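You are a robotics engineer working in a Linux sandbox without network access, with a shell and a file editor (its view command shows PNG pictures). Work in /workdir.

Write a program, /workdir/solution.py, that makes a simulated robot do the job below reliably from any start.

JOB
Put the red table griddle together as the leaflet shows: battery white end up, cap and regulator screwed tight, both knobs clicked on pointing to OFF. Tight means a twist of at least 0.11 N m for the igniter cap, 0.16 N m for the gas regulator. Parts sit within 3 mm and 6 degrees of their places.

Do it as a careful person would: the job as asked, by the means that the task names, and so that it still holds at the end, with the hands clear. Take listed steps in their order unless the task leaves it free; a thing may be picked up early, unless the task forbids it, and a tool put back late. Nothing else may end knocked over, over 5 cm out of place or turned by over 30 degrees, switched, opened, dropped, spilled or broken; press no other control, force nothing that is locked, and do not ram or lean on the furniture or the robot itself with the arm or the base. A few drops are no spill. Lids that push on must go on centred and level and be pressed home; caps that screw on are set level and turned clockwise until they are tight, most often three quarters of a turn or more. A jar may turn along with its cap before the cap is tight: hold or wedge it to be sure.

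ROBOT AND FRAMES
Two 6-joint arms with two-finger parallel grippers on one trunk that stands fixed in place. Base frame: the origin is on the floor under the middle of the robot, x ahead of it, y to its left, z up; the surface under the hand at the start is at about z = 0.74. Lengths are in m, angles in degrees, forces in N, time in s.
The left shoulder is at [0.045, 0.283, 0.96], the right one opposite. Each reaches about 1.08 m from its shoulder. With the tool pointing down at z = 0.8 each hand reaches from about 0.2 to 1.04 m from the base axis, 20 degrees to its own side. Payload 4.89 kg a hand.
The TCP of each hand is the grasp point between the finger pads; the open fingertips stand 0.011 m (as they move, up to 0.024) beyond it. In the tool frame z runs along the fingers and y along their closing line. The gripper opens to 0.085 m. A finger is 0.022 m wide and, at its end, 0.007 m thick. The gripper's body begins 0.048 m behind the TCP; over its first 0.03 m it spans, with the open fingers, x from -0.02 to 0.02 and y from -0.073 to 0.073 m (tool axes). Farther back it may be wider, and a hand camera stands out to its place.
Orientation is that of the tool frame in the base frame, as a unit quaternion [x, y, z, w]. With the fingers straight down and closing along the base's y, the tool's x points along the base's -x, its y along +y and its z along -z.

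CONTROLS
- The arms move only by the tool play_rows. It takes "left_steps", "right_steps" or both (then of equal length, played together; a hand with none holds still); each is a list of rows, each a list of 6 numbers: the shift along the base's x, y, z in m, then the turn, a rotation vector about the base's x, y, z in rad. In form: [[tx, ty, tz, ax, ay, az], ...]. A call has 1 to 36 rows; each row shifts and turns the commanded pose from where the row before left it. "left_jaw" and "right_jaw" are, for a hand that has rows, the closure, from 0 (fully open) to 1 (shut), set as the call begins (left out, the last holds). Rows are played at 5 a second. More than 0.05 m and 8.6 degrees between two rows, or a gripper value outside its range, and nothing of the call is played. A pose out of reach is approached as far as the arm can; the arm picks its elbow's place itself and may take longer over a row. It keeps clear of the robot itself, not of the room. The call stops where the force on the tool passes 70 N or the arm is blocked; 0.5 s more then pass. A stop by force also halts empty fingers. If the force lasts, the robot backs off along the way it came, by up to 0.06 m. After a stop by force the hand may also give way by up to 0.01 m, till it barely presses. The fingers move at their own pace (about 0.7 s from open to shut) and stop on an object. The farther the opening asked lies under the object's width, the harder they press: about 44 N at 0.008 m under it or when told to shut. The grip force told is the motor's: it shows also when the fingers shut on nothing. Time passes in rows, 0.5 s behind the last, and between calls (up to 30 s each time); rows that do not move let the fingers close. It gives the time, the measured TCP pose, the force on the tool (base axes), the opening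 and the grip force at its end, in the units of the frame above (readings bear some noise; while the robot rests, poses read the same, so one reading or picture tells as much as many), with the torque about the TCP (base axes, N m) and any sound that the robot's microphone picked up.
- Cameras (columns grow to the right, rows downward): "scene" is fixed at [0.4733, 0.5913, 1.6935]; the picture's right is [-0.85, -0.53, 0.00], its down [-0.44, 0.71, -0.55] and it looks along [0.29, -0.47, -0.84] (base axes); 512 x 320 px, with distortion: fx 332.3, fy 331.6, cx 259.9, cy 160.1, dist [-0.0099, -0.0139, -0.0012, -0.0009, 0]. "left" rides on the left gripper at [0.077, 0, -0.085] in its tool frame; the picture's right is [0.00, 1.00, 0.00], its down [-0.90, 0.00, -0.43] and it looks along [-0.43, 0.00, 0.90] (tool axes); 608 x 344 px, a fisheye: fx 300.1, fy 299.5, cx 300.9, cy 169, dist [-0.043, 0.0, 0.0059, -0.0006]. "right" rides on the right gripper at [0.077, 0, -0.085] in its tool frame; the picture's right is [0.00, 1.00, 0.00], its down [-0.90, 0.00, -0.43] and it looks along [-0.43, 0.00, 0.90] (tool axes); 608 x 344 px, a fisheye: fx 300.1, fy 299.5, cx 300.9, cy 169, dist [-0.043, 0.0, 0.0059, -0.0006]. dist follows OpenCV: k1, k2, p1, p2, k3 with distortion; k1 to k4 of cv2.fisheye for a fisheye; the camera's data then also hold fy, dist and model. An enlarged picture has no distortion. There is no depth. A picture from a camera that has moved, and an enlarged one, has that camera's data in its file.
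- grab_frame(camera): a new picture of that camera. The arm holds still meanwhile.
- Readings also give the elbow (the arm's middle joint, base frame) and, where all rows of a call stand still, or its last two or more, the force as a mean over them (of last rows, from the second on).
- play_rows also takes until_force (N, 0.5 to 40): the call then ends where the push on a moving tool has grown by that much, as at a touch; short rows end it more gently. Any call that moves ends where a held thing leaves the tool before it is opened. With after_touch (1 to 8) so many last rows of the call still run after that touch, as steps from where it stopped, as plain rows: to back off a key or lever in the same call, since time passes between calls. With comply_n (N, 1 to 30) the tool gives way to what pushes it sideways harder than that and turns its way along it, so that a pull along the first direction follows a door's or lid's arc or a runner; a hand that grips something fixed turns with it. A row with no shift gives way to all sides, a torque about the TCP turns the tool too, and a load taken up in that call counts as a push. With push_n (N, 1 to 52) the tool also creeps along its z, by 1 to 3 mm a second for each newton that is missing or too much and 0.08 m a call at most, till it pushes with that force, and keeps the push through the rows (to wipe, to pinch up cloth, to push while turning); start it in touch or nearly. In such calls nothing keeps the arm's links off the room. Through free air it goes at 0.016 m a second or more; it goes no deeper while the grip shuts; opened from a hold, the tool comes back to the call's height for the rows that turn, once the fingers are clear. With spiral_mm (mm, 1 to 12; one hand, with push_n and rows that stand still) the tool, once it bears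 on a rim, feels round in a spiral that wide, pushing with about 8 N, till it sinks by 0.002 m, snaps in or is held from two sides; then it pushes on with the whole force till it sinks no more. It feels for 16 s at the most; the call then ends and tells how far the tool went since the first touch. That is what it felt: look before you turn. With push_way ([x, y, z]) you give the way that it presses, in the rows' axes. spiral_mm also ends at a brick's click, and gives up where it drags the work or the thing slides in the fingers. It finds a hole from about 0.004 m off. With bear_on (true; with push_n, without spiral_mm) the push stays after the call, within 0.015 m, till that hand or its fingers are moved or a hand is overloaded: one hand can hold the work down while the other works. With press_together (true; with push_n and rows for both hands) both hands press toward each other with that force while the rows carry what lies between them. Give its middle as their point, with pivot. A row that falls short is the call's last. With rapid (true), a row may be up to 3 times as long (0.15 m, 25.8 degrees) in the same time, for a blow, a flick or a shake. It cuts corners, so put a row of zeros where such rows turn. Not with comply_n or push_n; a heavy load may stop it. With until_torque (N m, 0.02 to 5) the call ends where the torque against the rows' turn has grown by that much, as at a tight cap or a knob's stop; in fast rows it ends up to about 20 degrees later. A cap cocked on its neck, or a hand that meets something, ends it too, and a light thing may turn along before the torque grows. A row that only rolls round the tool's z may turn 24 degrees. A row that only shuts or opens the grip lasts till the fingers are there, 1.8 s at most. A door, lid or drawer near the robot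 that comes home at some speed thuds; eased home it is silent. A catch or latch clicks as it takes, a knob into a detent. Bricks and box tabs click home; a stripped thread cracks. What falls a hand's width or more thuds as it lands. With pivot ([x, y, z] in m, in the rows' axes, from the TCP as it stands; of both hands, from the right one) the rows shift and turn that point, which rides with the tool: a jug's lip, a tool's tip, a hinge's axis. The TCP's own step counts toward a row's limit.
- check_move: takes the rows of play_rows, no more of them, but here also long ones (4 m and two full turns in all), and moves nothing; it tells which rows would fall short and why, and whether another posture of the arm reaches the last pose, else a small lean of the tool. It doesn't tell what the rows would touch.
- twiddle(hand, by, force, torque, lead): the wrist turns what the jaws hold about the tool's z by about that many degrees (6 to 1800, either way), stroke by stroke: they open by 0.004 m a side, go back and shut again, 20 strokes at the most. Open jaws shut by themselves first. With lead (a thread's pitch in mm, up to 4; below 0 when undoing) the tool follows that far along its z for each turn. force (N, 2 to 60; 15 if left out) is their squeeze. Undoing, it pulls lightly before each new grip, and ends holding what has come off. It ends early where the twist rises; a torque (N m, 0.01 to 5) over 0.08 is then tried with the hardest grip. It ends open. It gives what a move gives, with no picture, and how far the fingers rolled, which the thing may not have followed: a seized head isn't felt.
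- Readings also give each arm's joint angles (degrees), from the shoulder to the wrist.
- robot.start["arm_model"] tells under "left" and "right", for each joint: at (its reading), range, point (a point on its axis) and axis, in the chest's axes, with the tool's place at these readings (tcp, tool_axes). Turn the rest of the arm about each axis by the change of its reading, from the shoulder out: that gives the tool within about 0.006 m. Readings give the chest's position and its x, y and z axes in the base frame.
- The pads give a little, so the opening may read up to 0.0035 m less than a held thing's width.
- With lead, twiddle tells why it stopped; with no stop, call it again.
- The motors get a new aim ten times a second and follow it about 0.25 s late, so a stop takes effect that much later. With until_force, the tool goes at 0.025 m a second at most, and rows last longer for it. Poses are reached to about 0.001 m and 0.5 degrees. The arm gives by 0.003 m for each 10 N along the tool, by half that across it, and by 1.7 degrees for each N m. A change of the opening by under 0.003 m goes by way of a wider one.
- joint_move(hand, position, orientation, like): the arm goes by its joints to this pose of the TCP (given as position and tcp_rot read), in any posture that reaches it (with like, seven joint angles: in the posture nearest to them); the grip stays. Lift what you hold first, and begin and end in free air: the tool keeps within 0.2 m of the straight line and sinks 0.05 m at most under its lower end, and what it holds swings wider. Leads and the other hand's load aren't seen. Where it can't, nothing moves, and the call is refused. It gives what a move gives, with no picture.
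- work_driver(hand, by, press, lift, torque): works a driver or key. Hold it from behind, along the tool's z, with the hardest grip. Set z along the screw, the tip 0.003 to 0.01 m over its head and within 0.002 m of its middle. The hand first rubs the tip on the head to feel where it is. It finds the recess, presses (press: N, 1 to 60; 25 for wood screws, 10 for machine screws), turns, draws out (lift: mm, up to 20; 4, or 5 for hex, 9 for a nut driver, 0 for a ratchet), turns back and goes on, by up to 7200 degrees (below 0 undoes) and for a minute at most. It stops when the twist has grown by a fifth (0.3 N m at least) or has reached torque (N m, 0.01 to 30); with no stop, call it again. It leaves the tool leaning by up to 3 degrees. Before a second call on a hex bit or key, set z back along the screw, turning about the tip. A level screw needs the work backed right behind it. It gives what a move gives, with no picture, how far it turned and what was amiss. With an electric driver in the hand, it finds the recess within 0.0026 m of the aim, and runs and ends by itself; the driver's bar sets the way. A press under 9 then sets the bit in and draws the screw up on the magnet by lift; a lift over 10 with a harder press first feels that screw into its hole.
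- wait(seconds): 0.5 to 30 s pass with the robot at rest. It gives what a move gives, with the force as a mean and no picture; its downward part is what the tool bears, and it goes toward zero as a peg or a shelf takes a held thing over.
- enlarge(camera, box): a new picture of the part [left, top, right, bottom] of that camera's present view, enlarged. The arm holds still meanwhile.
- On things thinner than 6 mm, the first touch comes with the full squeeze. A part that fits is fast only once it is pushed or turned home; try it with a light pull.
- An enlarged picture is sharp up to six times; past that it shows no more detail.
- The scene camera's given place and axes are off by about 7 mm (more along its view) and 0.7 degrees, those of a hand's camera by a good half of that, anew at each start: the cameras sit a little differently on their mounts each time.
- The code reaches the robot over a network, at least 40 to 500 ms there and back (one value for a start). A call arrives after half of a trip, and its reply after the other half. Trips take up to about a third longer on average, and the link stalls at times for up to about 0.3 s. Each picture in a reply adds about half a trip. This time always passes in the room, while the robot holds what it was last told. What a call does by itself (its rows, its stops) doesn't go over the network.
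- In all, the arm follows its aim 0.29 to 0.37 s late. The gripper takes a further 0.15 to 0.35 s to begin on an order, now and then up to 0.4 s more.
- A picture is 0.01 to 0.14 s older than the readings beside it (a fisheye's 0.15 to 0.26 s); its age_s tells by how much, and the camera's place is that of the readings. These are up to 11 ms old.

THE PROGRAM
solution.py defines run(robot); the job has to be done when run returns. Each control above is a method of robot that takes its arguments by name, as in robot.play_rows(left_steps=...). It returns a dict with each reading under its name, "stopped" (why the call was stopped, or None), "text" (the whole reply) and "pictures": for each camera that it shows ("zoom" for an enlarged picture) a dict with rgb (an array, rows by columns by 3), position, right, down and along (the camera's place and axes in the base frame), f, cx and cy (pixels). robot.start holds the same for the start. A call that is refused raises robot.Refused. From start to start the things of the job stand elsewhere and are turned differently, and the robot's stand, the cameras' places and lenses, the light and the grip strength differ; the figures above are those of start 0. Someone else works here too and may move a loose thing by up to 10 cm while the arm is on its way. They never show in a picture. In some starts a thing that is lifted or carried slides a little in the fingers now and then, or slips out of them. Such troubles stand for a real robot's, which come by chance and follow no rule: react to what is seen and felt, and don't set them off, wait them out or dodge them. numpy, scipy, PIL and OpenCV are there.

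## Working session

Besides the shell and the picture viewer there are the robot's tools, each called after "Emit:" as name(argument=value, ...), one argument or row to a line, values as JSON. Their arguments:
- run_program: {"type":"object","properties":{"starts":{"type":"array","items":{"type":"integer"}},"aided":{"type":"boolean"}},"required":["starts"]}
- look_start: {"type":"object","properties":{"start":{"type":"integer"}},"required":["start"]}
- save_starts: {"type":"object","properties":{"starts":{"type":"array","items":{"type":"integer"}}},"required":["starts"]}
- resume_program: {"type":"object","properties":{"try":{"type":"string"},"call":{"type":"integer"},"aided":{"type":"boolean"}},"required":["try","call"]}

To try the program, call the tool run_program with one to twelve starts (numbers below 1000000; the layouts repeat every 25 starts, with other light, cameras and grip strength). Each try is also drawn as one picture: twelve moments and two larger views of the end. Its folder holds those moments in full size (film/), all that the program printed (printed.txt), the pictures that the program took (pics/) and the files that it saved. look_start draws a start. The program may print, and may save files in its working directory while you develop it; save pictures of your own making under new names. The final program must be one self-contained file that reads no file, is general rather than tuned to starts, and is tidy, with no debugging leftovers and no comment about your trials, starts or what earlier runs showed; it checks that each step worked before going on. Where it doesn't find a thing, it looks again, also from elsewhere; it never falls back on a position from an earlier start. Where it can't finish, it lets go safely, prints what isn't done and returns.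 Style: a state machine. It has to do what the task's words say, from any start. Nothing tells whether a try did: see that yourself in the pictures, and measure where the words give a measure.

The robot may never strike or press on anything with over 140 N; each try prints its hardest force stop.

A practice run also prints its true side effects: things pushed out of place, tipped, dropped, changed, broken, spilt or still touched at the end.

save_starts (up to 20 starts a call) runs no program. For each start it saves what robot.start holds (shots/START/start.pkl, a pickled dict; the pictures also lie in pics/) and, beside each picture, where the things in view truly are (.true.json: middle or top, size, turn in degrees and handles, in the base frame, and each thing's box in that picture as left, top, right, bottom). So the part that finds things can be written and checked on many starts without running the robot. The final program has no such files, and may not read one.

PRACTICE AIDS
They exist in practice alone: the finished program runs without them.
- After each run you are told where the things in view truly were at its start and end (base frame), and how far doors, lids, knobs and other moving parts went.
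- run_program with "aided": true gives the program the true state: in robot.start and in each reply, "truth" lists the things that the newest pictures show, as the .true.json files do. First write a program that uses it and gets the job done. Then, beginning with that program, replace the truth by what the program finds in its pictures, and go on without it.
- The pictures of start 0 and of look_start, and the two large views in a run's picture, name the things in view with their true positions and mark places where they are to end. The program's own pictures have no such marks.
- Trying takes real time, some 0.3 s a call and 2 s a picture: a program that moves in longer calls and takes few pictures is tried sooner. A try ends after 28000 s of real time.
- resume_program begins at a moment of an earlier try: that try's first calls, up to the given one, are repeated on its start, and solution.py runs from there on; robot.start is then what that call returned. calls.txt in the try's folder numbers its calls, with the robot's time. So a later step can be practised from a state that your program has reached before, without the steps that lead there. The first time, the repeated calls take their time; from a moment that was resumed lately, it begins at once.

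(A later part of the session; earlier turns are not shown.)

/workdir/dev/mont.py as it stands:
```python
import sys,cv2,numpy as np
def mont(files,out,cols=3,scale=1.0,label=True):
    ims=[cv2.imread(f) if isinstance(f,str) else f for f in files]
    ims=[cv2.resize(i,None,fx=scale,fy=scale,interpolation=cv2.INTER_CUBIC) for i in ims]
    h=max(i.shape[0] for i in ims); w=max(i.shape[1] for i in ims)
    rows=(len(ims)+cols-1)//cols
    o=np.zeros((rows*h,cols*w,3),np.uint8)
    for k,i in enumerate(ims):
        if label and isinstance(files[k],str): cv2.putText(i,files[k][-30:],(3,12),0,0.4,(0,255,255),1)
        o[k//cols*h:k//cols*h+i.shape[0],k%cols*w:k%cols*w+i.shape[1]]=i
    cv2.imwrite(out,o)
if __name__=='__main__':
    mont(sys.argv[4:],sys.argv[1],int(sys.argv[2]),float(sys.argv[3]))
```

```bash
cd /workdir/dev; cat src/f_job.py
```

```text
# ---------------------------------------------------------------- the job

SURE, LIKELY = 0.76, 0.6
# Where the hands look from, as (side, x, y, heading); the first five always, the rest while something is missing.
VIEWPOINTS = [
    ('right', 840, -240, 0), ('right', 700, -220, 0), ('left', 840, 400, 0), ('left', 700, 420, 0),
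    ('left', 720, 100, 0), ('right', 820, -280, 60), ('right', 800, -120, -60), ('left', 800, 480, -60),
    ('left', 800, 280, 60), ('left', 850, 100, 0)]

State = enum.Enum('State', 'CALIBRATE SURVEY CHOOSE APPROACH GRASP SLIDE CARRY AIM SEAT CLICK SCREW '
                           'RELEASE CHECK PUT_BACK RECOVER PARK DONE')


class Job:
    """The state machine. Each state is a method that returns the next state or raises Trouble."""

    def __init__(self, robot):
        self.robot, self.world = robot, World()
        self.hands = {side: Hand(robot, side) for side in ('left', 'right')}
        self.hand = self.hands['right']
        self.part = None        # what is to be gripped
        self.sled = None        # what is to be slid along the table by that grip, if anything
        self.goal = None        # where the part is to go, if not to its seat
        self.plan = None
        self.looks = self.tries = self.troubles = 0

    def run(self, state=State.CALIBRATE):
        while state is not State.DONE:
            try:
                state = getattr(self, state.name.lower())()
            except (Trouble, self.robot.Refused) as trouble:
                print(f'{state.name}: {trouble}')
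                self.troubles += 1
                if state is State.PARK:
                    break
                state = State.PARK if self.troubles > 14 else State.RECOVER
        left = [part.kind.name for part in self.world.parts if not part.done]
        print('Not done: ' + ', '.join(left) if left else 'The griddle is put together.')

    # ---- moving about

    def use(self, hand):
        """Clears the other hand away."""
        if hand is not self.hand:
            self.travel(self.hand.home)
            self.hand = hand

    def travel(self, target, opening=None):
        """Takes the hand, with what it holds, over all that is in the way."""
        hand, held = self.hand, self.world.riders(self.hand)
        start = hand.pose
        points = np.vstack([[moved(start, [0, 0, 26])]] + [part.points() for part in held])
        hang, radius = start[2, 3] - points[:, 2].min(), norm(points[:, :2] - start[:2, 3], axis=1).max()
        top = self.world.top_along(start[:3, 3], target[:3, 3], max(radius + 15, 45 if held else 80), *held)
        height = hang + (top + 12 if held else max(top + 15, TABLE_TOP + 80))
        path = [raised(pose, height - pose[2, 3]) for pose in (start, target) if pose[2, 3] < height - 3]
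        if not held or target[2, 3] >= height - 3:
            path.append(target)
        try:
            hand.go(*path, step=25 if held else 45, opening=opening)
        finally:
            self.feel_hold()

    def feel_hold(self):
        for part in self.world.riders(self.hand):
            if abs(self.hand.opening - part.kind.width) > min(3.5, 0.65 * part.kind.width):
                part.put(None)
                raise Trouble(f'the {part.kind.name} is not in the fingers')

    def view_from(self, side, x, y, yaw):
        self.use(self.hands[side])
        self.travel(shift(x, y, TABLE_TOP + 270) @ turn(z=yaw) @ DOWN, 85)
        view = self.hand.look(WIDE_BOX)
        self.world.add_table(view)
        return view

    # ---- finding things

    def calibrate(self):
        for hand in self.hands.values():
            hand.set_jaws(51)
            for offset in (0, 60, 120):
                mount = camera_mount(hand.picture(NEAR_BOX), hand.opening)
                if mount is not None:
                    hand.mount = mount
                    break
                hand.go(shift(offset) @ hand.home)
            else:
                print(f'The {hand.side} camera does not make out its fingers.')
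                return State.PARK
        return State.SURVEY

    def survey(self):
        """Finds everything that lies on the table."""
        world = self.world
        views = [self.view_from(*point) for point in VIEWPOINTS[:5]]
        merits = dict.fromkeys(world.loose(), 0.0)
        for thing in world.known():
            if thing in merits:
                merit, pose = max((world.confirm(thing, view) for view in views), key=lambda find: find[0])
                merits[thing] = merit if merit > LIKELY else 0.0
                world.place(thing, pose) if merit > LIKELY else thing.put(None)
        for point in [None] + VIEWPOINTS[5:]:
            views = views if point is None else [self.view_from(*point)]
            for thing in merits:
                for view in views[::-1] if thing.shape.radius > 100 else views:
                    if merits[thing] < SURE:
                        merit, pose = world.hunt(thing, view)
                        if merit > max(merits[thing], LIKELY):
                            merits[thing] = merit
                            world.place(thing, pose)
            missing = [thing.kind.name for thing in merits if thing.pose is None]
            if not missing:
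                return State.CHOOSE
        raise Trouble('not found: ' + ', '.join(missing))

    def refind(self, thing, view):
        """Measures a thing anew in a close view, where it was or nearby."""
        merit, pose = self.world.confirm(thing, view)
        if merit < LIKELY:
            merit, pose = self.world.hunt(thing, view)
            if merit < SURE:
                raise Trouble(f'the {thing.kind.name} is not where it was')
        self.world.place(thing, pose)

    def measure_body(self, view):
        body = self.world.body
        sight = self.world.sight(view, body)
        pose = best_edges(body.shape, [body.pose], sight, grid(steps(4, 0.5), steps(4, 0.5), [0]))
        pose, support = fit(body.shape, pose, sight, (3, 3, 0.3, 0.05, 0.05, 0.5), body.pose, reaches=(5, 3, 2, 2))
        body.put(pose) if support > 0.5 else self.refind(body, view)

    def measure_hold(self, view):
        """Measures how the part sits in the fingers."""
        part, tool = self.part, view.tool
        sight = self.world.sight(view, *self.world.things)
        frame = tool @ shift(z=fingertip(part.kind.width) - part.kind.depth)
        for reach, swing in ((0, 0), (14, 15)):
            pose = best_edges(part.shape, [frame @ turn(y=a) @ inv(frame) @ part.pose for a in steps(swing, 2.5)],
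                              sight, grid(steps(reach / 2, 1), [0], steps(reach, 1)) @ tool[:3, :3].T)
            pose, support = fit(part.shape, pose, sight, (1, 0.2, 2, 2, 4, 1), frame=frame)
            if support > 0.55:
                return part.put(pose, self.hand)
        raise Trouble(f'the {part.kind.name} is not made out in the fingers')

    # ---- deciding

    def pull_needed(self, sled, parts, place, hand_for):
        """How far a thing has to come along its own axis till the parts' places on it are within reach."""
        for pull in range(0, 130, 5):
            pose = sled.pose @ shift(-pull)
            if all(any(reaches(hand_for(part), pose @ place(part) @ turn(z=yaw), grasp) for yaw in part.kind.same
                       for _, grasp in part.kind.grasps(0 if part.kind.lead else min(15, part.kind.lean / 1.5)))
                   for part in parts):
                return pull and pull + 5
        return 0

    def free_slide(self, sled, way):
        """As much of the way as a thing can slide without meeting another or the table's edge."""
        free = np.zeros(3)
        for share in np.linspace(0, 1, int(norm(way) / 8) + 2)[1:]:
            pose = shift(*share * way) @ sled.pose
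            if (self.world.gap(sled.shape, pose, sled, *self.world.riders(sled)) < 5
                    or depth_in(self.world.table, moved(pose, sled.shape.hull)).min() < 0):
                break
            free = share * way
        return free

    def choose(self):
        """Takes the next part, or first slides the body or the guard block to where the arms reach it."""
        world, left, right = self.world, self.hands['left'], self.hands['right']
        todo = [part for part in world.parts if not part.done]
        if not todo:
            return State.PUT_BACK
        self.part, self.sled, self.goal, self.looks, self.tries = todo[0], None, None, 0, 0
        body, block, guards = world.body, world.block, world.riders(world.block)
        side = lambda part: left if part.kind.lean < 45 else right
        pull = self.pull_needed(body, todo[:1], lambda part: part.seat, side)
        slides = [(body, body, -(pull and self.pull_needed(body, todo, lambda part: part.seat, side) + 4) * body.pose[:3, 0])]
        if self.part in guards:
            pull = self.pull_needed(block, guards[:1], lambda part: part.local, lambda part: left)
            back = (block.home - block.pose)[:3, 3] * [1, 1, 0]
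            slides.append((block, guards[-1], back if len(guards) == 1 and norm(back) > 25 else -pull * block.pose[:3, 0]))
        for sled, handle, way in slides:
            way = self.free_slide(sled, way)
            if norm(way) > 6:
                self.part, self.sled, self.goal = handle, sled, shift(*way) @ handle.pose
                break
        return State.APPROACH

    def make_plan(self):
        world, part, hands = self.world, self.part, self.hands.values()
        if self.sled:
            return plan_move(world, hands, part, [self.goal], lift=False)
        self.goal = None
        plan = plan_move(world, hands, part, [world.body.pose @ part.seat])
        if plan is None and part.kind.lean == 45:
            plan = plan_move(world, hands, part, world.free_spots(part))
            self.goal = plan and plan.goal
        return plan

    # ---- taking a part

    def approach(self):
        """Hovers over the part and looks at it, until the plan made from that look starts right there."""
        world, part = self.world, self.part
        self.plan = plan = self.make_plan()
        if plan is None or self.looks > 4:
            raise Trouble(f'no way to take the {part.kind.name}')
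        self.use(plan.hand)
        tool = plan.start @ plan.grasp
        hover = raised(tool, max(part.points()[:, 2].max() + 35, TABLE_TOP + 80) + 26 - tool[2, 3])
        if self.looks and norm((hover - self.hand.pose)[:3, 3]) < 30 and norm(rotvec(hover @ inv(self.hand.pose))) < 35:
            return State.GRASP
        self.travel(hover, 60)
        view = self.hand.look(WIDE_BOX)
        self.looks += 1
        self.refind(part.base or part, view)
        if part.base:
            sight = world.sight(view, part)
            part.put(fit(part.shape, part.pose, sight, (0.7, 0.7, 0.2, 0.7, 0.7, 0.5), reaches=(4, 3, 2))[0], part.base)
        return State.APPROACH

    def grasp(self):
        hand, part, plan = self.hand, self.part, self.plan
        tool = plan.start @ plan.grasp
        hand.go(raised(tool, hand.pose[2, 3] - tool[2, 3]), opening=part.kind.width + plan.spare)
        if not hand.move(tool, step=5, until_force=6):
            hand.go(raised(hand.pose, 70), step=15)
            self.looks = 0
            return State.APPROACH
        hand.settle(tool, 1.3)
        hand.set_jaws(0)
        off = inv(hand.pose) @ tool
        held = hand.pose @ shift(off[0, 3], 0, off[2, 3]) @ inv(plan.grasp)
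        if self.sled:
            return State.SLIDE
        part.put(held, hand)
        self.feel_hold()
        return State.CARRY

    def slide(self):
        hand, sled = self.hand, self.sled
        if not 1 < hand.opening < 6:
            raise Trouble(f'no grip on the {self.part.kind.name}')
        start = hand.pose
        hand.move(shift(*(self.plan.goal - self.plan.start)[:3, 3]) @ start, step=5, until_force=35)
        sled.put(shift(*(hand.pose - start)[:2, 3]) @ sled.pose)
        self.let_go()
        self.refind(sled, hand.look(WIDE_BOX))
        return State.CHOOSE

    # ---- putting it in its place

    def goal_tool(self):
        """The tool's pose with the part at its goal."""
        goal = self.goal if self.goal is not None else self.world.body.pose @ self.part.seat
        turned = min(self.part.kind.same,
                     key=lambda yaw: norm(rotvec(goal @ turn(z=yaw) @ inv(self.plan.goal))))
        return goal @ turn(z=turned) @ inv(self.part.local)

    def carry(self):
        self.travel(raised(self.goal_tool(), self.part.kind.entry + 15))
        return State.AIM

    def aim(self):
        view = self.hand.look(WIDE_BOX)
        self.measure_hold(view)
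        if self.goal is None:
            self.measure_body(view)
        return State.SEAT

    def seat(self):
        """Lowers the part onto its seat; where it bears too high, it feels round for the way in."""
        hand, kind = self.hand, self.part.kind
        goal, entry, rest = self.goal_tool(), kind.entry * (self.goal is None), kind.rest * (self.goal is None)
        hand.go(raised(goal, max(hand.pose[2, 3] - goal[2, 3], entry + 4)), step=25)
        if hand.move(raised(goal, entry + 3), step=5, until_force=6):
            hand.settle(raised(goal, entry + 3), 0.45)
            hand.move(raised(goal, rest - (0 if kind is BATTERY and rest else 3)), step=2, until_force=4)
        self.feel_hold()
        height = hand.pose[2, 3] - goal[2, 3]
        if rest + 2 < height < entry + 2:
            hand.play([STILL] * 4, push_n=kind.click or 8, spiral_mm=3, push_way=[0, 0, -1])
            height = hand.pose[2, 3] - goal[2, 3]
        if height < rest + 2:
            return State.CLICK if kind.click and self.goal is None else State.RELEASE
        self.tries += 1
        hand.go(raised(hand.pose, entry + 15 - min(height, entry)), step=10)
        self.feel_hold()
        if self.tries > 3:
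            raise Trouble(f'the {kind.name} does not go onto its seat')
        return State.AIM

    def click(self):
        self.hand.play([STILL] * 10, push_n=self.part.kind.click, push_way=[0, 0, -1])
        return State.RELEASE

    def let_go(self):
        """Opens the fingers a little and rises to where the camera sees the part."""
        hand = self.hand
        hand.set_jaws(self.part.kind.width + 9)
        clear = self.part.points()[:, 2].max() + 30 - hand.pose[2, 3]
        hand.go(raised(hand.pose, max(clear, 10)), step=12)
        hand.go(raised(hand.pose, 28), opening=60)

    def release(self):
        part, body = self.part, self.world.body
        if self.goal is not None:
            part.put(self.goal)
            self.let_go()
            return State.CHOOSE
        part.put(body.pose @ part.seat, body)
        if part.kind.lead:
            return State.SCREW
        self.let_go()
        return State.CHECK

    def screw(self):
        hand, part, kind = self.hand, self.part, self.part.kind
        hand.set_jaws(kind.width + 10)
        upright = raised(part.pose, kind.rest) @ turn(z=heading(hand.pose) - heading(part.pose)) @ kind.grasps(0)[0][1]
        hand.go(upright, step=10)
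        hand.settle(upright, 0.7)
        for _ in range(3):
            hand.read(self.robot.twiddle(hand=hand.side, by=1080, torque=kind.twist, lead=kind.lead))
            if 'torque asked for' in hand.text:
                self.let_go()
                return State.CHECK
        raise Trouble(f'the {kind.name} does not come tight')

    def check(self):
        """Looks whether the part sits in its place."""
        part, view = self.part, self.hand.look(WIDE_BOX)
        self.measure_body(view)
        pose, support = fit(part.shape, part.pose, self.world.sight(view, part), (0.5, 0.5, 3, 2, 2, 2))
        part.done = True
        return State.CHOOSE

    # ---- ending

    def put_back(self):
        """Pushes the body back to where it stood, with two fingers on its front."""
        body = self.world.body
        if norm((body.home - body.pose)[:2, 3]) < 35:
            return State.PARK
        self.use(self.hands['left'])
        front = shift(-190, 0, 24 + fingertip(85)) @ DOWN
        self.travel(raised(body.pose @ front, 100), 85)
        self.measure_body(self.hand.look(WIDE_BOX))
        push = norm(self.free_slide(body, (body.home - body.pose)[:3, 3] * [1, 1, 0]))
        tool = body.pose @ front
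        if not self.hand.move(tool, step=5, until_force=6):
            raise Trouble('the fingers met something in front of the body')
        self.hand.move(body.pose @ shift(push) @ front, step=5, until_force=40)
        body.put(shift(*(self.hand.pose - tool)[:2, 3]) @ body.pose @ shift(-9.6))
        self.hand.go(body.pose @ front, raised(body.pose @ front, 100))
        self.refind(body, self.hand.look(WIDE_BOX))
        return State.PARK

    def set_down(self):
        """Puts down what the hand holds, on a free spot if it reaches one."""
        hand = self.hand
        for part in self.world.riders(hand):
            tools = [spot @ inv(part.local) for spot in self.world.free_spots(part)]
            tools = [tool for tool in tools if hand.slack(raised(tool, 100)) > 0]
            if tools:
                self.travel(raised(tools[0], 20))
            hand.move(raised(hand.pose, TABLE_TOP - 5 - part.points()[:, 2].min()), step=3, until_force=5)
            part.put(part.pose)
            self.let_go()

    def recover(self):
        self.set_down()
        self.hand.go(raised(self.hand.pose, max(0, TABLE_TOP + 130 - self.hand.pose[2, 3])),
                     opening=self.hand.opening + 9, step=15)
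        return State.SURVEY

    def park(self):
        self.set_down()
        self.travel(self.hand.home)
        return State.DONE


def run(robot):
    Job(robot).run()
```

```bash
cd /workdir/dev; for f in build.py wrap.py drops.py t8.py vl.py lg.py; do echo "#### $f"; cat $f; done
```

```text
#### build.py
"""build.py final | build.py dev [stop-expression] [run-folder call [state]]"""
import glob,sys,pickle
s=''.join(open(f).read() for f in sorted(glob.glob('/workdir/dev/src/[a-h]_*.py')))
if sys.argv[1]=='dev':
    stop=sys.argv[2] if len(sys.argv)>2 and sys.argv[2] else '()'; R=None
    if len(sys.argv)>4:
        L=[x for x in pickle.load(open(f'/workdir/runs/{sys.argv[3]}/states.pkl','rb')) if x['call']==int(sys.argv[4]) and (len(sys.argv)<6 or x['state']==sys.argv[5])]
        R=L[0]; print('resume',R['state'],R['call'])
    s+=open('/workdir/dev/wrap.py').read()+f'\nRESUME={R!r}\ndef STOP(job,px): return {stop}\n'
open('/workdir/solution.py','w').write(s); compile(s,'solution.py','exec'); print(len(s.split('\n')),'lines')
#### wrap.py


# ======================= development wrapper (not part of the final program)
import pickle, base64, time, sys
np.set_printoptions(suppress=True, linewidth=200)
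def _v(T): return None if T is None else np.round(np.r_[T[:3,3],rotvec(T)],1)
class _Proxy:
    def __init__(s, r, n): s._r=r; s.n=n; s.start=r.start; s.Refused=r.Refused; s.truth=None; s.pic=None; s.clock=0
    def __getattr__(s, name):
        f=getattr(s._r,name)
        def call(**k):
            s.n+=1; r=f(**k); s.truth=r.get('truth') or s.truth; s.clock=r.get('clock',s.clock)
            if name in('enlarge','grab_frame'):
                s.pic=list(r['pictures'].values())[0]; return r
            h=k.get('hand') or ('left' if 'left_steps' in k else 'right')
            t=[l[:150] for l in r['text'].split('\n') if not l.startswith(('left_','right_','chest','clock','left joints','right joints'))]
            o={a:(round(b,2) if isinstance(b,float) else b) for a,b in k.items() if not a.endswith('_steps') and a!='hand'}
            _log(f"   #{s.n} t={r['clock']:.0f} {h[0]} {name[:4]} n={len(k.get(h+'_steps',[]))} {o or ''} p={np.round(np.array(r[h+'_position'])*1000,1)} F={r[h+'_wrist_force']} w={r[h+'_gripper_width']*1000:.1f} g={r[h+'_gripper_force']} {t or ''}")
            return r
        return call
_LOG=open('log.txt','w')
def _log(*a): print(*a,file=_LOG,flush=True)
def _dump(job):
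    W=job.world; H=job.hands
    ref=lambda b: None if b is None else b.side if isinstance(b,Hand) else W.things.index(b)
    return dict(things=[dict({k:v for k,v in vars(t).items() if k not in('kind','shape','seat')},base=ref(t.base)) for t in W.things],table=W.table,
        hands={h:{k:v for k,v in vars(x).items() if k!='robot'} for h,x in H.items()},hand=job.hand.side,part=ref(job.part),sled=ref(job.sled),
        plan=job.plan and dict(vars(job.plan),hand=job.plan.hand.side),rest={k:v for k,v in vars(job).items() if k not in('robot','world','hands','hand','part','sled','plan') and not callable(v)})
def _load(d,robot):
    robot.start=dict(robot.start,**_START0) if robot else None
    job=Job(robot); W=job.world; H=job.hands
    ref=lambda b: None if b is None else H[b] if isinstance(b,str) else W.things[b]
    for t,x in zip(W.things,d['things']): vars(t).update(x,base=ref(x['base']))
    W.table=d['table']
    for h,x in d['hands'].items(): vars(H[h]).update(x)
    job.hand=H[d['hand']]; job.part=ref(d['part']); job.sled=ref(d['sled']); vars(job).update(d['rest'])
    job.plan=d['plan'] and Plan(**dict(d['plan'],hand=H[d['plan']['hand']]))
    return job
def _pack(x):
    if isinstance(x,np.ndarray): return ('ND',x.tolist(),str(x.dtype))
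    if isinstance(x,np.generic): return x.item()
    if isinstance(x,dict): return {k:_pack(v) for k,v in x.items()}
    if isinstance(x,list): return [_pack(v) for v in x]
    return x
def _unpack(x):
    if isinstance(x,tuple) and x and x[0]=='ND': return np.array(x[1],x[2])
    if isinstance(x,dict): return {k:_unpack(v) for k,v in x.items()}
    if isinstance(x,list): return [_unpack(v) for v in x]
    return x
_START0={}
def run(robot):
    global fit,search
    R=_unpack(RESUME); px=_Proxy(robot,R['call'] if R else 0)
    if R: _START0.update(R['start'])
    start0=R['start'] if R else {k:robot.start[k] for k in('arm_model','chest axes','chest position')}
    job=_load(R['job'],px) if R else Job(px); states=[]; looks=[]; W=job.world; cur=['']
    name=lambda sh:next((t.kind.name for t in W.things if t.shape is sh),'group')
    fit0,search0,look0=fit,search,Hand.look; depth=[0]
    def fit(shape,pose,view,spread,prior=None,*a,**k):
        T,s=fit0(shape,pose,view,spread,prior,*a,**k)
        if not depth[0]:
            P=pose if prior is None else prior; _log(f"      fit {name(shape)} sup={s:.2f} d={_v(inv(P)@T)} at {_v(T)}")
            if looks: looks[-1]['fits'].append((name(shape),T,s))
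        return T,s
    def search(shape,pose,view,reach,yaws,*a,**k):
        depth[0]=1; t0=time.process_time(); m,T=search0(shape,pose,view,reach,yaws,*a,**k); depth[0]=0
        if m>.3 or reach<100: _log(f"      search {name(shape)} reach={reach:.0f} merit={m:.2f} at {_v(T)} {'' if reach>100 else _v(inv(pose)@T)} {time.process_time()-t0:.1f}s")
        return m,T
    def look(hand,box=None):
        v=look0(hand,box); pic=dict(px.pic); pic['rgb']=cv2.imencode('.png',pic['rgb'])[1]
        looks.append(dict(n=px.n,state=cur[0],pic=pic,hand=hand.side,job=_dump(job),truth=px.truth,fits=[])); _log(f"   #{px.n} look {hand.side[0]}"); return v
    Hand.look=look
    def traced(st,f):
        def g():
            if st.name in STOP(job,px): print('STOP at',st.name,px.n); return State.DONE
            cur[0]=st.name; states.append(dict(call=px.n,state=st.name,job=_dump(job),start=start0))
            _log(f"{st.name} #{px.n} {job.part and job.part.kind.name} {'slide '+job.sled.kind.name if job.sled else 'stage' if job.goal is not None else ''}")
            k=len(looks)
            try: return f()
            except Trouble as e: _log('!!! TROUBLE',e); raise
            finally:
                for l in looks[k:]: l['after']=_dump(job); pickle.dump(l,open(f"look{l['n']:03d}.pkl",'wb')); l['pic']=None
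                pickle.dump(_pack(states),open('states.pkl','wb'))
        return g
    if 'SKIP' in STOP(job,px):
        def skip():
            h=job.hand; p=job.part; at=h.pose[:3,3].copy(); lost=p.pose is None
            if W.riders(h): job.set_down()
            h.go(raised(h.pose,max(0,TABLE_TOP+150-h.pose[2,3])),opening=h.opening+9,step=15)
            if lost:
                for dx,yaw in((0,0),(-20,50),(-20,-50)):
                    T=shift(min(at[0]+dx,860),at[1],TABLE_TOP+200)@turn(z=yaw)@DOWN
                    job.travel(T,85); h.look(WIDE_BOX)
                _log('TRUTH',[(t['name'],t['centre'],t.get('size'),t['yaw']) for t in px.truth or [] if p.kind.name.split()[-1] in t['name']])
            print('SKIPPED',p.kind.name,px.n); p.done=True
            return State.CHOOSE
        job.recover=skip
    if 'DROP' in STOP(job,px):
        rng=np.random.default_rng(int(abs(px.start['left_position'][0])*1e4)); carry0=job.carry; ref0=job.refind; surv0=job.survey
        def refind(t,v):
            try: ref0(t,v)
            except Trouble: pass
        job.refind=refind
        def carry():
            h=job.hand; p=job.part
            if rng.random()>(.45 if p.kind is BURNER else .55 if p.kind is KNOB else .8): return carry0()
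            got=[]; h.play=lambda rows,*a,**k: got.extend(rows); job.travel(raised(job.goal_tool(),p.kind.entry+15)); del h.play
            top=next((i for i,r in enumerate(got) if r==STILL),1); k=int(min(len(got)-1,top+rng.choice([-1,0,1,2,3,4,5,6,8,10]))); k=max(k,1)
            h.play(got[:k]); at=h.pose[:3,3].copy(); h.play(got[k:k+3],p.kind.width+3.5); p.put(None); p.done=True; job.lost=at
            h.play([STILL],p.kind.width+20); _log('DROPPED',p.kind.name,at.round())
            at[2]=TABLE_TOP
            for rnd in (0,1):
                for yaw in (-100,0,100)[::1-2*rnd]:
                    T=h.gaze(at,yaw)
                    if T is not None: job.travel(T,85); h.look(WIDE_BOX)
                tr=[t for t in px.truth or [] if p.kind.name.split()[-1]==t['name'].split()[-1] and ('guard' not in t['name'] or p.kind.name.split()[0] in t['name']) and all(norm(moved(o.pose,o.shape.centre)-np.array(t['centre'])*1000)>12 for o in W.known() if o.kind is p.kind)]
                _log('TRUTH',[(t['name'],t['centre'],t['yaw']) for t in tr])
                if not tr: break
                c=np.array(tr[0]['centre'])*1000
                if norm((c-at)[:2])<45 or c[2]<700: break
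                at=c*[1,1,0]+[0,0,TABLE_TOP]
            return State.CHOOSE
        job.carry=carry
        def screw(): job.let_go(); return State.CHECK
        job.screw=screw; job.put_back=lambda:State.DONE
    for st in State:
        if st is not State.DONE: setattr(job,st.name.lower(),traced(st,getattr(job,st.name.lower())))
    job.run(State[R['state']] if R else State.CALIBRATE)
    print('clock',px.clock,'calls',px.n,'cpu',round(time.process_time()))
#### drops.py
from vl import *
import re,ast
def cases(pat='017'):
    out=[]
    for f in sorted(glob.glob(f'/workdir/runs/{pat}*/log.txt')):
        run=f.split('/')[3]; cur=None
        for l in open(f):
            if l.startswith('DROPPED'): cur=dict(run=run,name=l[8:l.index('[')].strip(),at=np.array(l[l.index('[')+1:l.index(']')].split(),float),looks=[],truth=None); out.append(cur)
            elif re.match('[A-Z]+ #',l): cur=None
            elif cur and ' look ' in l: cur['looks'].append(int(l.split()[0][1:]))
            elif cur and l.startswith('TRUTH'):
                t=ast.literal_eval(l[6:])
                if t: cur['truth']=np.r_[np.array(t[0][1])*1000,t[0][2]]
    return out
def crop(v,c,r,S=210):
    u=v.project(c[None])[0]; k=r*v.focal[0]/norm(c-v.eye); M=np.float32([[-k*2/S,0,u[0]+k],[0,-k*2/S,u[1]+k]])
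    return np.clip(cv2.warpAffine(v.rgb[...,::-1],M,(S,S),flags=cv2.INTER_LINEAR|cv2.WARP_INVERSE_MAP)*1.3,0,255).astype(np.uint8),M
if __name__=='__main__':
    C=cases(); pickle.dump(C,open('drops.pkl','wb')); ims=[]
    order=['burner','battery','cap','regulator','knob','guard','cup','plate']
    for i,c in sorted(enumerate(C),key=lambda x:[k for k,o in enumerate(order) if o in x[1]['name']][0]):
        l,v,W,h,p=load(c['run'],c['looks'][-2])
        ctr=c['truth'][:3] if c['truth'] is not None else c['at']*[1,1,0]+[0,0,750]
        im,_=crop(v,ctr,max(55,p.shape.radius*1.25),168); cv2.putText(im,f"{i} {c['run'][-2:]} {'?' if c['truth'] is None else int(ctr[2]-740)}",(3,12),0,.45,(0,255,255)); ims.append(im)
    print(len(C)); tile(ims,9,'/workdir/pics/v.png')
#### t8.py
from drops import *
C=pickle.load(open('drops.pkl','rb'))
def seeds(kind,views,table,n=12000,fallen=True):
    rng=np.random.default_rng(0); sh=kind.shape
    pts=np.vstack([v.odd_points(sh) for v in views]); pts=pts[depth_in(table,pts)>0]
    if not len(pts): return None
    _,inv_,cnt=np.unique(np.round(pts[:,:2]/(sh.radius+10)),axis=0,return_inverse=True,return_counts=True)
    w=np.minimum(1,30/cnt[inv_.ravel()]); pts=pts[rng.choice(len(pts),n,p=w/w.sum())]
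    R=Rotation.from_rotvec(np.c_[np.zeros((n,2)),rng.uniform(-np.pi,np.pi,n)])
    if kind is PLATE: R=R*Rotation.from_rotvec(rng.normal(0,.15,(n,3)))
    else:
        k=rng.integers(0,4,n)*np.pi/2; R=R*Rotation.from_rotvec(rng.normal(0,.25,(n,3))*(rng.random((n,1))<.5))*Rotation.from_rotvec(k[:,None]*np.where(rng.random((n,1))<(.5 if kind is CUP else 1 if kind is BURNER else 0),[1,0,0],[0,1,0]))
    R=R.as_matrix(); hull=sh.hull[::len(sh.hull)//100+1]-sh.centre
    off=R@hull.T; low=off[:,2].min(1)
    mid=pts+np.c_[-off[np.arange(n),:2,rng.integers(0,len(hull),n)]*rng.random((n,1))**.5,-low]
    return centred(sh,R,mid)
if __name__=='__main__':
  ims=[]; ids=list(map(int,sys.argv[2:]))
  for i in ids:
    c=C[i]; L=[load(c['run'],n) for n in c['looks'][-3:]]; l,_,W,h,p=load(c['run'],c['looks'][-1],True)
    views=[W.sight(x[1],p) for x in L]; t0=time.time()
    S=seeds(p.kind,views,W.table)
    m,T=search(p.shape,S,views,TUMBLED,max(5,p.shape.radius/6),40)
    ctr=moved(T,p.shape.centre); e=None if c['truth'] is None else (ctr-c['truth'][:3]).round()
    print(i,c['name'],f'{m:.2f}',e,shares(p.shape,T[None],views,0)[0].round(2),f'{time.time()-t0:.0f}s',flush=True)
    v=views[1]; im,M=crop(v,ctr if c['truth'] is None else c['truth'][:3],max(55,p.shape.radius*1.25),168)
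    for u in v.edge_points(p.shape,T)[1][::3]: cv2.circle(im,tuple(((u-M[:,2])/M[0,0]*16).astype(int)),8,(255,0,255),-1,cv2.LINE_AA,4)
    cv2.putText(im,f"{i} {m:.2f}",(3,12),0,.45,(0,255,255)); ims.append(im)
  tile(ims,9,f'/workdir/pics/{sys.argv[1]}.png')
#### vl.py
"""vl.py run n [n ...] [-raw] [-s scale] : montage of looks with the model after the state drawn"""
from lib import *
import sys
class _R: start=pickle.load(open('/workdir/shots/0/start.pkl','rb'))
def world_of(d):
    W=World(); H={h:Hand(_R,h) for h in('left','right')}
    for h,x in d['hands'].items(): vars(H[h]).update(x)
    ref=lambda b: None if b is None else H[b] if isinstance(b,str) else W.things[b]
    for t,x in zip(W.things,d['things']): vars(t).update(x,base=ref(x['base']))
    W.table=d['table']; return W,H,ref(d['part'])
def load(run,n,after=False):
    l=pickle.load(open(f'/workdir/runs/{run}/look{n:03d}.pkl','rb')); pic=dict(l['pic']); pic['rgb']=cv2.imdecode(pic['rgb'],1)
    W,H,part=world_of(l['after' if after else 'job']); h=H[l['hand']]
    v=View(pic,h.mount,h.tint); v=v.among([(hand_shape(l['job']['hands'][l['hand']]['opening'],False),v.tool,0.7)])
    return l,v,W,h,part
def looks(run): return sorted(int(f[-7:-4]) for f in glob.glob(f'/workdir/runs/{run}/look*.pkl'))
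def tile(ims,cols,out):
    h=max(i.shape[0] for i in ims); w=max(i.shape[1] for i in ims); rows=(len(ims)+cols-1)//cols
    M=np.zeros((h*rows,w*cols,3),np.uint8)
    for k,i in enumerate(ims): M[k//cols*h:k//cols*h+i.shape[0],k%cols*w:k%cols*w+i.shape[1]]=i
    cv2.imwrite(out,M)
if __name__=='__main__':
    a=sys.argv[1:]; raw='-raw' in a; a=[x for x in a if x!='-raw']; S=None
    if '-s' in a: i=a.index('-s'); S=float(a[i+1]); del a[i:i+2]
    ims=[]; run=None; items=[]
    for x in a:
        if '_' in x: run=x
        else: items.append((run,int(x)))
    for run,n in items:
        l,v,W,h,part=load(run,n,True)
        its=[] if raw else [(t.shape,t.pose if t.base is not h else v.tool@t.local) for t in W.known()]
        cols=1 if len(items)==1 else 2 if len(items) in(2,4) else 3 if len(items)<10 else 4
        s=S or min(1500/cols,900)/v.size[0]; im=None
        base=draw(v,[],s,1.3)[::-1,::-1].copy()
        for sh,T in its:
            vv=v.among([(a_,b_,0.5) for a_,b_ in its if b_ is not T])
            P,uv,nn=vv.edge_points(sh,T)
            if not len(P): continue
            o,g=vv.nearest_edges(uv,nn,2)
            for u,oo,gg in list(zip(uv,o,g))[::2]: cv2.circle(base,tuple((((u+.5)*s-.5)*16).astype(int)),12,(255,0,255) if gg<2.4 else (0,255,0) if abs(oo)<1 else (255,255,0),-1,cv2.LINE_AA,4)
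        im=base[::-1,::-1].copy(); cv2.putText(im,f"{run} {n} {l['state']}",(5,15),0,.5,(0,255,255),1); ims.append(im)
    tile(ims,cols,'/workdir/pics/v.png')
#### lg.py
"""lg.py run [from [to]] : compact log"""
import sys,re
run=sys.argv[1]; a=int(sys.argv[2]) if len(sys.argv)>2 else 0; b=int(sys.argv[3]) if len(sys.argv)>3 else 99999; n=0
for l in open(f'/workdir/runs/{run}/log.txt'):
    m=re.search(r'#(\d+)',l)
    if m: n=int(m[1])
    if not a<=n<=b: continue
    l=re.sub(r' +',' ',l.rstrip())
    l=re.sub(r"\{'(left|right)_jaw': ([\d.]+)\}",lambda m:f'jaw{85*(1-float(m[2])):.0f}',l)
    for x,y in(("'",""),(' play',''),('until_force: ','uf'),('[ ','['),(' ]',']'),(', ',' '),('-0. ','0 '),(' 0. ',' 0 '),('; the commanded pose is now the measured one',''),('stopped in row','row'),(' (right hand)',''),(' (left hand)',''),('push_way: [0 0 -1]',''),('the push on the tool grew by','push+')): l=l.replace(x,y)
    l=re.sub(r'F=\[(\S+) (\S+) (\S+)\]',lambda m:'F=[%.0f %.0f %.0f]'%tuple(map(float,m.groups())) if max(abs(float(x)) for x in m.groups())>1.8 else '',l)
    l=re.sub(r' g=0\.\d','',l); l=re.sub(r' t=\d+','',l); l=re.sub(r' +',' ',l)
    print(l[:260])
```

```bash
cd /workdir/dev; cat lib.py; sed -i 's/v.focal\[0\]/v.focal/' drops.py; (OMP_NUM_THREADS=1 python t8.py va 7 13 21 22 32 33 40 49 56 0 8 14 23 34 41 50 57 1 9 24 42 58 35 51 59 2 15 25 26 36 43 44 60 61 > t8a.txt 2>&1 &  OMP_NUM_THREADS=1 python t8.py vb 3 4 10 11 16 17 18 27 28 29 37 45 46 47 52 53 62 63 64 5 12 19 30 38 48 54 65 6 20 31 39 55 66 > t8b.txt 2>&1; wait); cat t8a.txt t8b.txt
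```

```text
import glob,pickle,json,time
from mont import mont
for _f in sorted(glob.glob('/workdir/dev/src/[a-h]_*.py')): exec(compile(open(_f).read(),_f,'exec'))
def data(s): return pickle.load(open(f'/workdir/runs/012_start{s}/data.pkl','rb'))
def get(s,name,h): return [d for d in data(s) if d['name']==name and d['hand']==h][0]
def draw(view,items,S=1.5,gain=1.4,sees=True):
    im=cv2.resize(np.clip(view.rgb[...,::-1]*gain,0,255).astype(np.uint8),None,fx=S,fy=S,interpolation=cv2.INTER_CUBIC)
    for shape,pose in items:
        if sees:
            P,uv,n=view.edge_points(shape,pose)
            if not len(P): continue
            o,g=view.nearest_edges(uv,n,2)
        else:
            uv=view.project(moved(pose,shape.points[shape.outline(pose,view.eye)])); o=g=np.zeros(len(uv))
        for u,oo,gg in zip(uv,o,g):
            if np.abs(u).max()<2000: cv2.circle(im,tuple((((u+.5)*S-.5)*16).astype(int)),14,(255,0,255) if gg<2.4 else (0,255,0) if abs(oo)<1 else (255,255,0),-1,cv2.LINE_AA,4)
    return im[::-1,::-1].copy()
def vec(T): return np.round(np.r_[T[:3,3],rotvec(T)],2)
np.set_printoptions(suppress=True,linewidth=200)
KIND={'table griddle body':(BODY,(12,0,-41)),'burner tube':(BURNER,(0,0,-9)),'igniter battery':(BATTERY,(0,0,-25)),'short wind guard':(SHORT_GUARD,(0,0,-26)),'long wind guard':(LONG_GUARD,(0,0,-26)),'drip cup':(CUP,(0,0,-20)),'small cooking plate':(PLATE,(-11,0,-19)),'control knob':(KNOB,(0,0,-10)),'igniter cap':(CAP,(0,0,-10)),'gas regulator':(REGULATOR,(0,0,-25)),'battery holder':(HOLDER,(0,0,-10)),'guard block':(BLOCK,(0,0,-10))}
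def truth_things(truth):
    return [(t['name'],KIND[t['name']][0].shape,shift(*np.array(t['centre'])*1000)@turn(z=t['yaw']+90)@shift(*KIND[t['name']][1])) for t in truth if t['name'] in KIND]
def refmount(s,h):
    x=pickle.load(open('/workdir/dev/ba3.pkl','rb'))[1][s,h]; return CAMERA@motion(np.r_[x[:3],np.degrees(x[3:6]*1e-3)])
def refview(s,n,h):
    d=get(s,n,h); v=View(d['pic'],refmount(s,h)); v.hiders=[(hand_shape(d['read'][h+'_gripper_width']*1000,False),v.tool,1.5)]; return v,d
7 burner tube 0.82 [-0. -1. -4.] [0.88 0.99 0.52] 19s
13 burner tube 0.76 [ 1. -2. -1.] [0.74 0.83 0.6 ] 7s
21 burner tube 0.88 [ 1.  1. -0.] [0.88 0.94 0.69] 6s
22 burner tube 0.92 [-1.  0. -0.] [0.92 0.96 0.76] 6s
32 burner tube 0.80 [ 1. -1. -2.] [0.74 0.86 0.69] 5s
33 burner tube 0.77 [ 1. -1. -4.] [0.78 0.86 0.62] 5s
40 burner tube 0.71 [  1.   1. -15.] [0.82 0.84 0.62] 5s
49 burner tube 0.89 [ 1. -0.  1.] [0.93 0.97 0.68] 5s
56 burner tube 0.82 [-1.  1. -0.] [0.8  0.92 0.69] 6s
0 battery 0.86 [-1.  1. -6.] [0.92 0.81 0.77] 11s
8 battery 0.73 [2. 1. 2.] [0.72 0.86 0.72] 6s
14 battery 0.97 [ 1. -1.  0.] [0.99 0.95 0.83] 5s
23 battery 0.92 [-0.  0. -1.] [0.89 0.91 0.77] 4s
34 battery 0.96 [ 1. -1.  1.] [0.99 0.94 0.77] 4s
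41 battery 0.92 [ 1.  1. -1.] [0.92 0.9  0.78] 4s
50 battery 0.79 [ 2. -1.  1.] [0.68 0.94 0.68] 4s
57 battery 0.97 [-1.  0.  2.] [0.99 0.95 0.77] 4s
1 igniter cap 0.82 [-1.  0. -5.] [0.84 0.91 0.78] 6s
9 igniter cap 0.89 [2. 0. 1.] [0.96 0.71 0.8 ] 6s
24 igniter cap 0.85 [-1.  0.  2.] [0.85 0.76 0.83] 5s
42 igniter cap 0.97 [1. 0. 0.] [0.98 0.93 0.9 ] 4s
58 igniter cap 0.93 [-1.  1.  4.] [0.97 0.95 0.71] 4s
35 gas regulator 0.88 [ 0. -1.  0.] [0.96 0.98 0.64] 10s
51 gas regulator 0.94 [ 2. -1. -1.] [0.98 0.94 0.77] 6s
59 gas regulator 0.94 [-1.  1.  0.] [0.97 0.98 0.73] 5s
2 knob 0.77 [ -1.   3. -16.] [0.82 0.93 0.68] 11s
15 knob 0.97 [ 1. -1.  1.] [0.98 0.98 0.85] 4s
25 knob 0.96 [-0. -0.  1.] [0.95 0.98 0.84] 3s
26 knob 0.95 [-2.  0.  1.] [0.97 0.91 0.76] 3s
36 knob 0.86 [  1.  -1. -10.] [0.82 1.   0.78] 3s
43 knob 0.80 [  2.   1. -11.] [0.81 0.98 0.72] 3s
44 knob 0.84 [  1.  -1. -11.] [0.82 0.98 0.71] 3s
60 knob 0.79 [-1.  1. -8.] [0.75 1.   0.74] 3s
61 knob 0.86 [157. -40.  -6.] [0.77 0.99 0.79] 3s
3 short guard 0.77 [ -29. -148.  -12.] [0.8  0.97 0.7 ] 11s
4 short guard 0.97 [ 1. -1.  1.] [0.96 0.95 0.92] 6s
10 long guard 0.93 [0. 1. 2.] [1.   0.98 0.74] 11s
11 short guard 0.91 [-12.  98.  -9.] [0.92 0.91 0.75] 6s
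16 long guard 0.92 [-1.  0. -0.] [1.   0.97 0.79] 6s
17 short guard 0.99 [-1.  1. -0.] [1.   0.96 0.88] 5s
18 short guard 0.91 [-1. -0.  1.] [0.97 0.89 0.79] 5s
27 long guard 0.88 [2. 1. 2.] [0.94 0.93 0.78] 5s
28 short guard 0.93 [ 1.  0. -0.] [0.96 0.93 0.76] 5s
29 short guard 0.83 [-70. 246.  17.] [0.94 0.89 0.71] 5s
37 long guard 0.87 [-141. -211.   -8.] [0.8  0.94 0.87] 5s
45 long guard 0.91 [ -3.   6. -22.] [0.97 0.92 0.73] 5s
46 short guard 0.97 [-1. -0. -0.] [1.   0.97 0.89] 5s
47 short guard 0.96 [ 218. -220.   -1.] [0.97 1.   0.82] 4s
52 long guard 0.89 [  1.  12. -21.] [0.98 0.93 0.65] 4s
53 short guard 0.85 [ 124. -144.   19.] [0.95 0.98 0.75] 4s
62 long guard 0.86 [ 1. -0. -2.] [0.94 0.98 0.68] 4s
63 short guard 0.82 [ 0. -1. -1.] [1.   0.83 0.71] 4s
64 short guard 0.85 [ 148. -172.  -13.] [1.   0.83 0.78] 4s
5 drip cup 0.87 [ 1.  1. -4.] [0.95 0.96 0.62] 11s
12 drip cup 0.82 [ 1.  1. -1.] [0.95 0.94 0.66] 5s
19 drip cup 0.90 [ 1. -2. -1.] [0.95 0.96 0.63] 4s
30 drip cup 0.88 [-1.  2.  1.] [0.95 0.76 0.75] 5s
38 drip cup 0.77 [ 1.  1. -2.] [0.91 0.93 0.51] 5s
48 drip cup 0.79 [ 1. -1.  0.] [0.99 0.67 0.63] 4s
54 drip cup 0.86 [ 2. -1.  0.] [0.94 0.97 0.63] 4s
65 drip cup 0.88 [-1.  1.  0.] [0.94 0.98 0.64] 4s
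6 cooking plate 0.71 [-0.  0. -0.] [0.73 0.8  0.7 ] 19s
20 cooking plate 0.84 [-1.  0. -0.] [0.87 0.79 0.68] 9s
31 cooking plate 0.97 [ 0.  0. -0.] [0.98 0.98 0.7 ] 9s
39 cooking plate 0.81 [-1.  0. -1.] [0.73 0.94 0.73] 10s
55 cooking plate 0.80 [-2. -0. -3.] [0.88 0.94 0.59] 9s
66 cooking plate 0.87 [ 1. -1. -1.] [0.82 0.96 0.73] 9s
```

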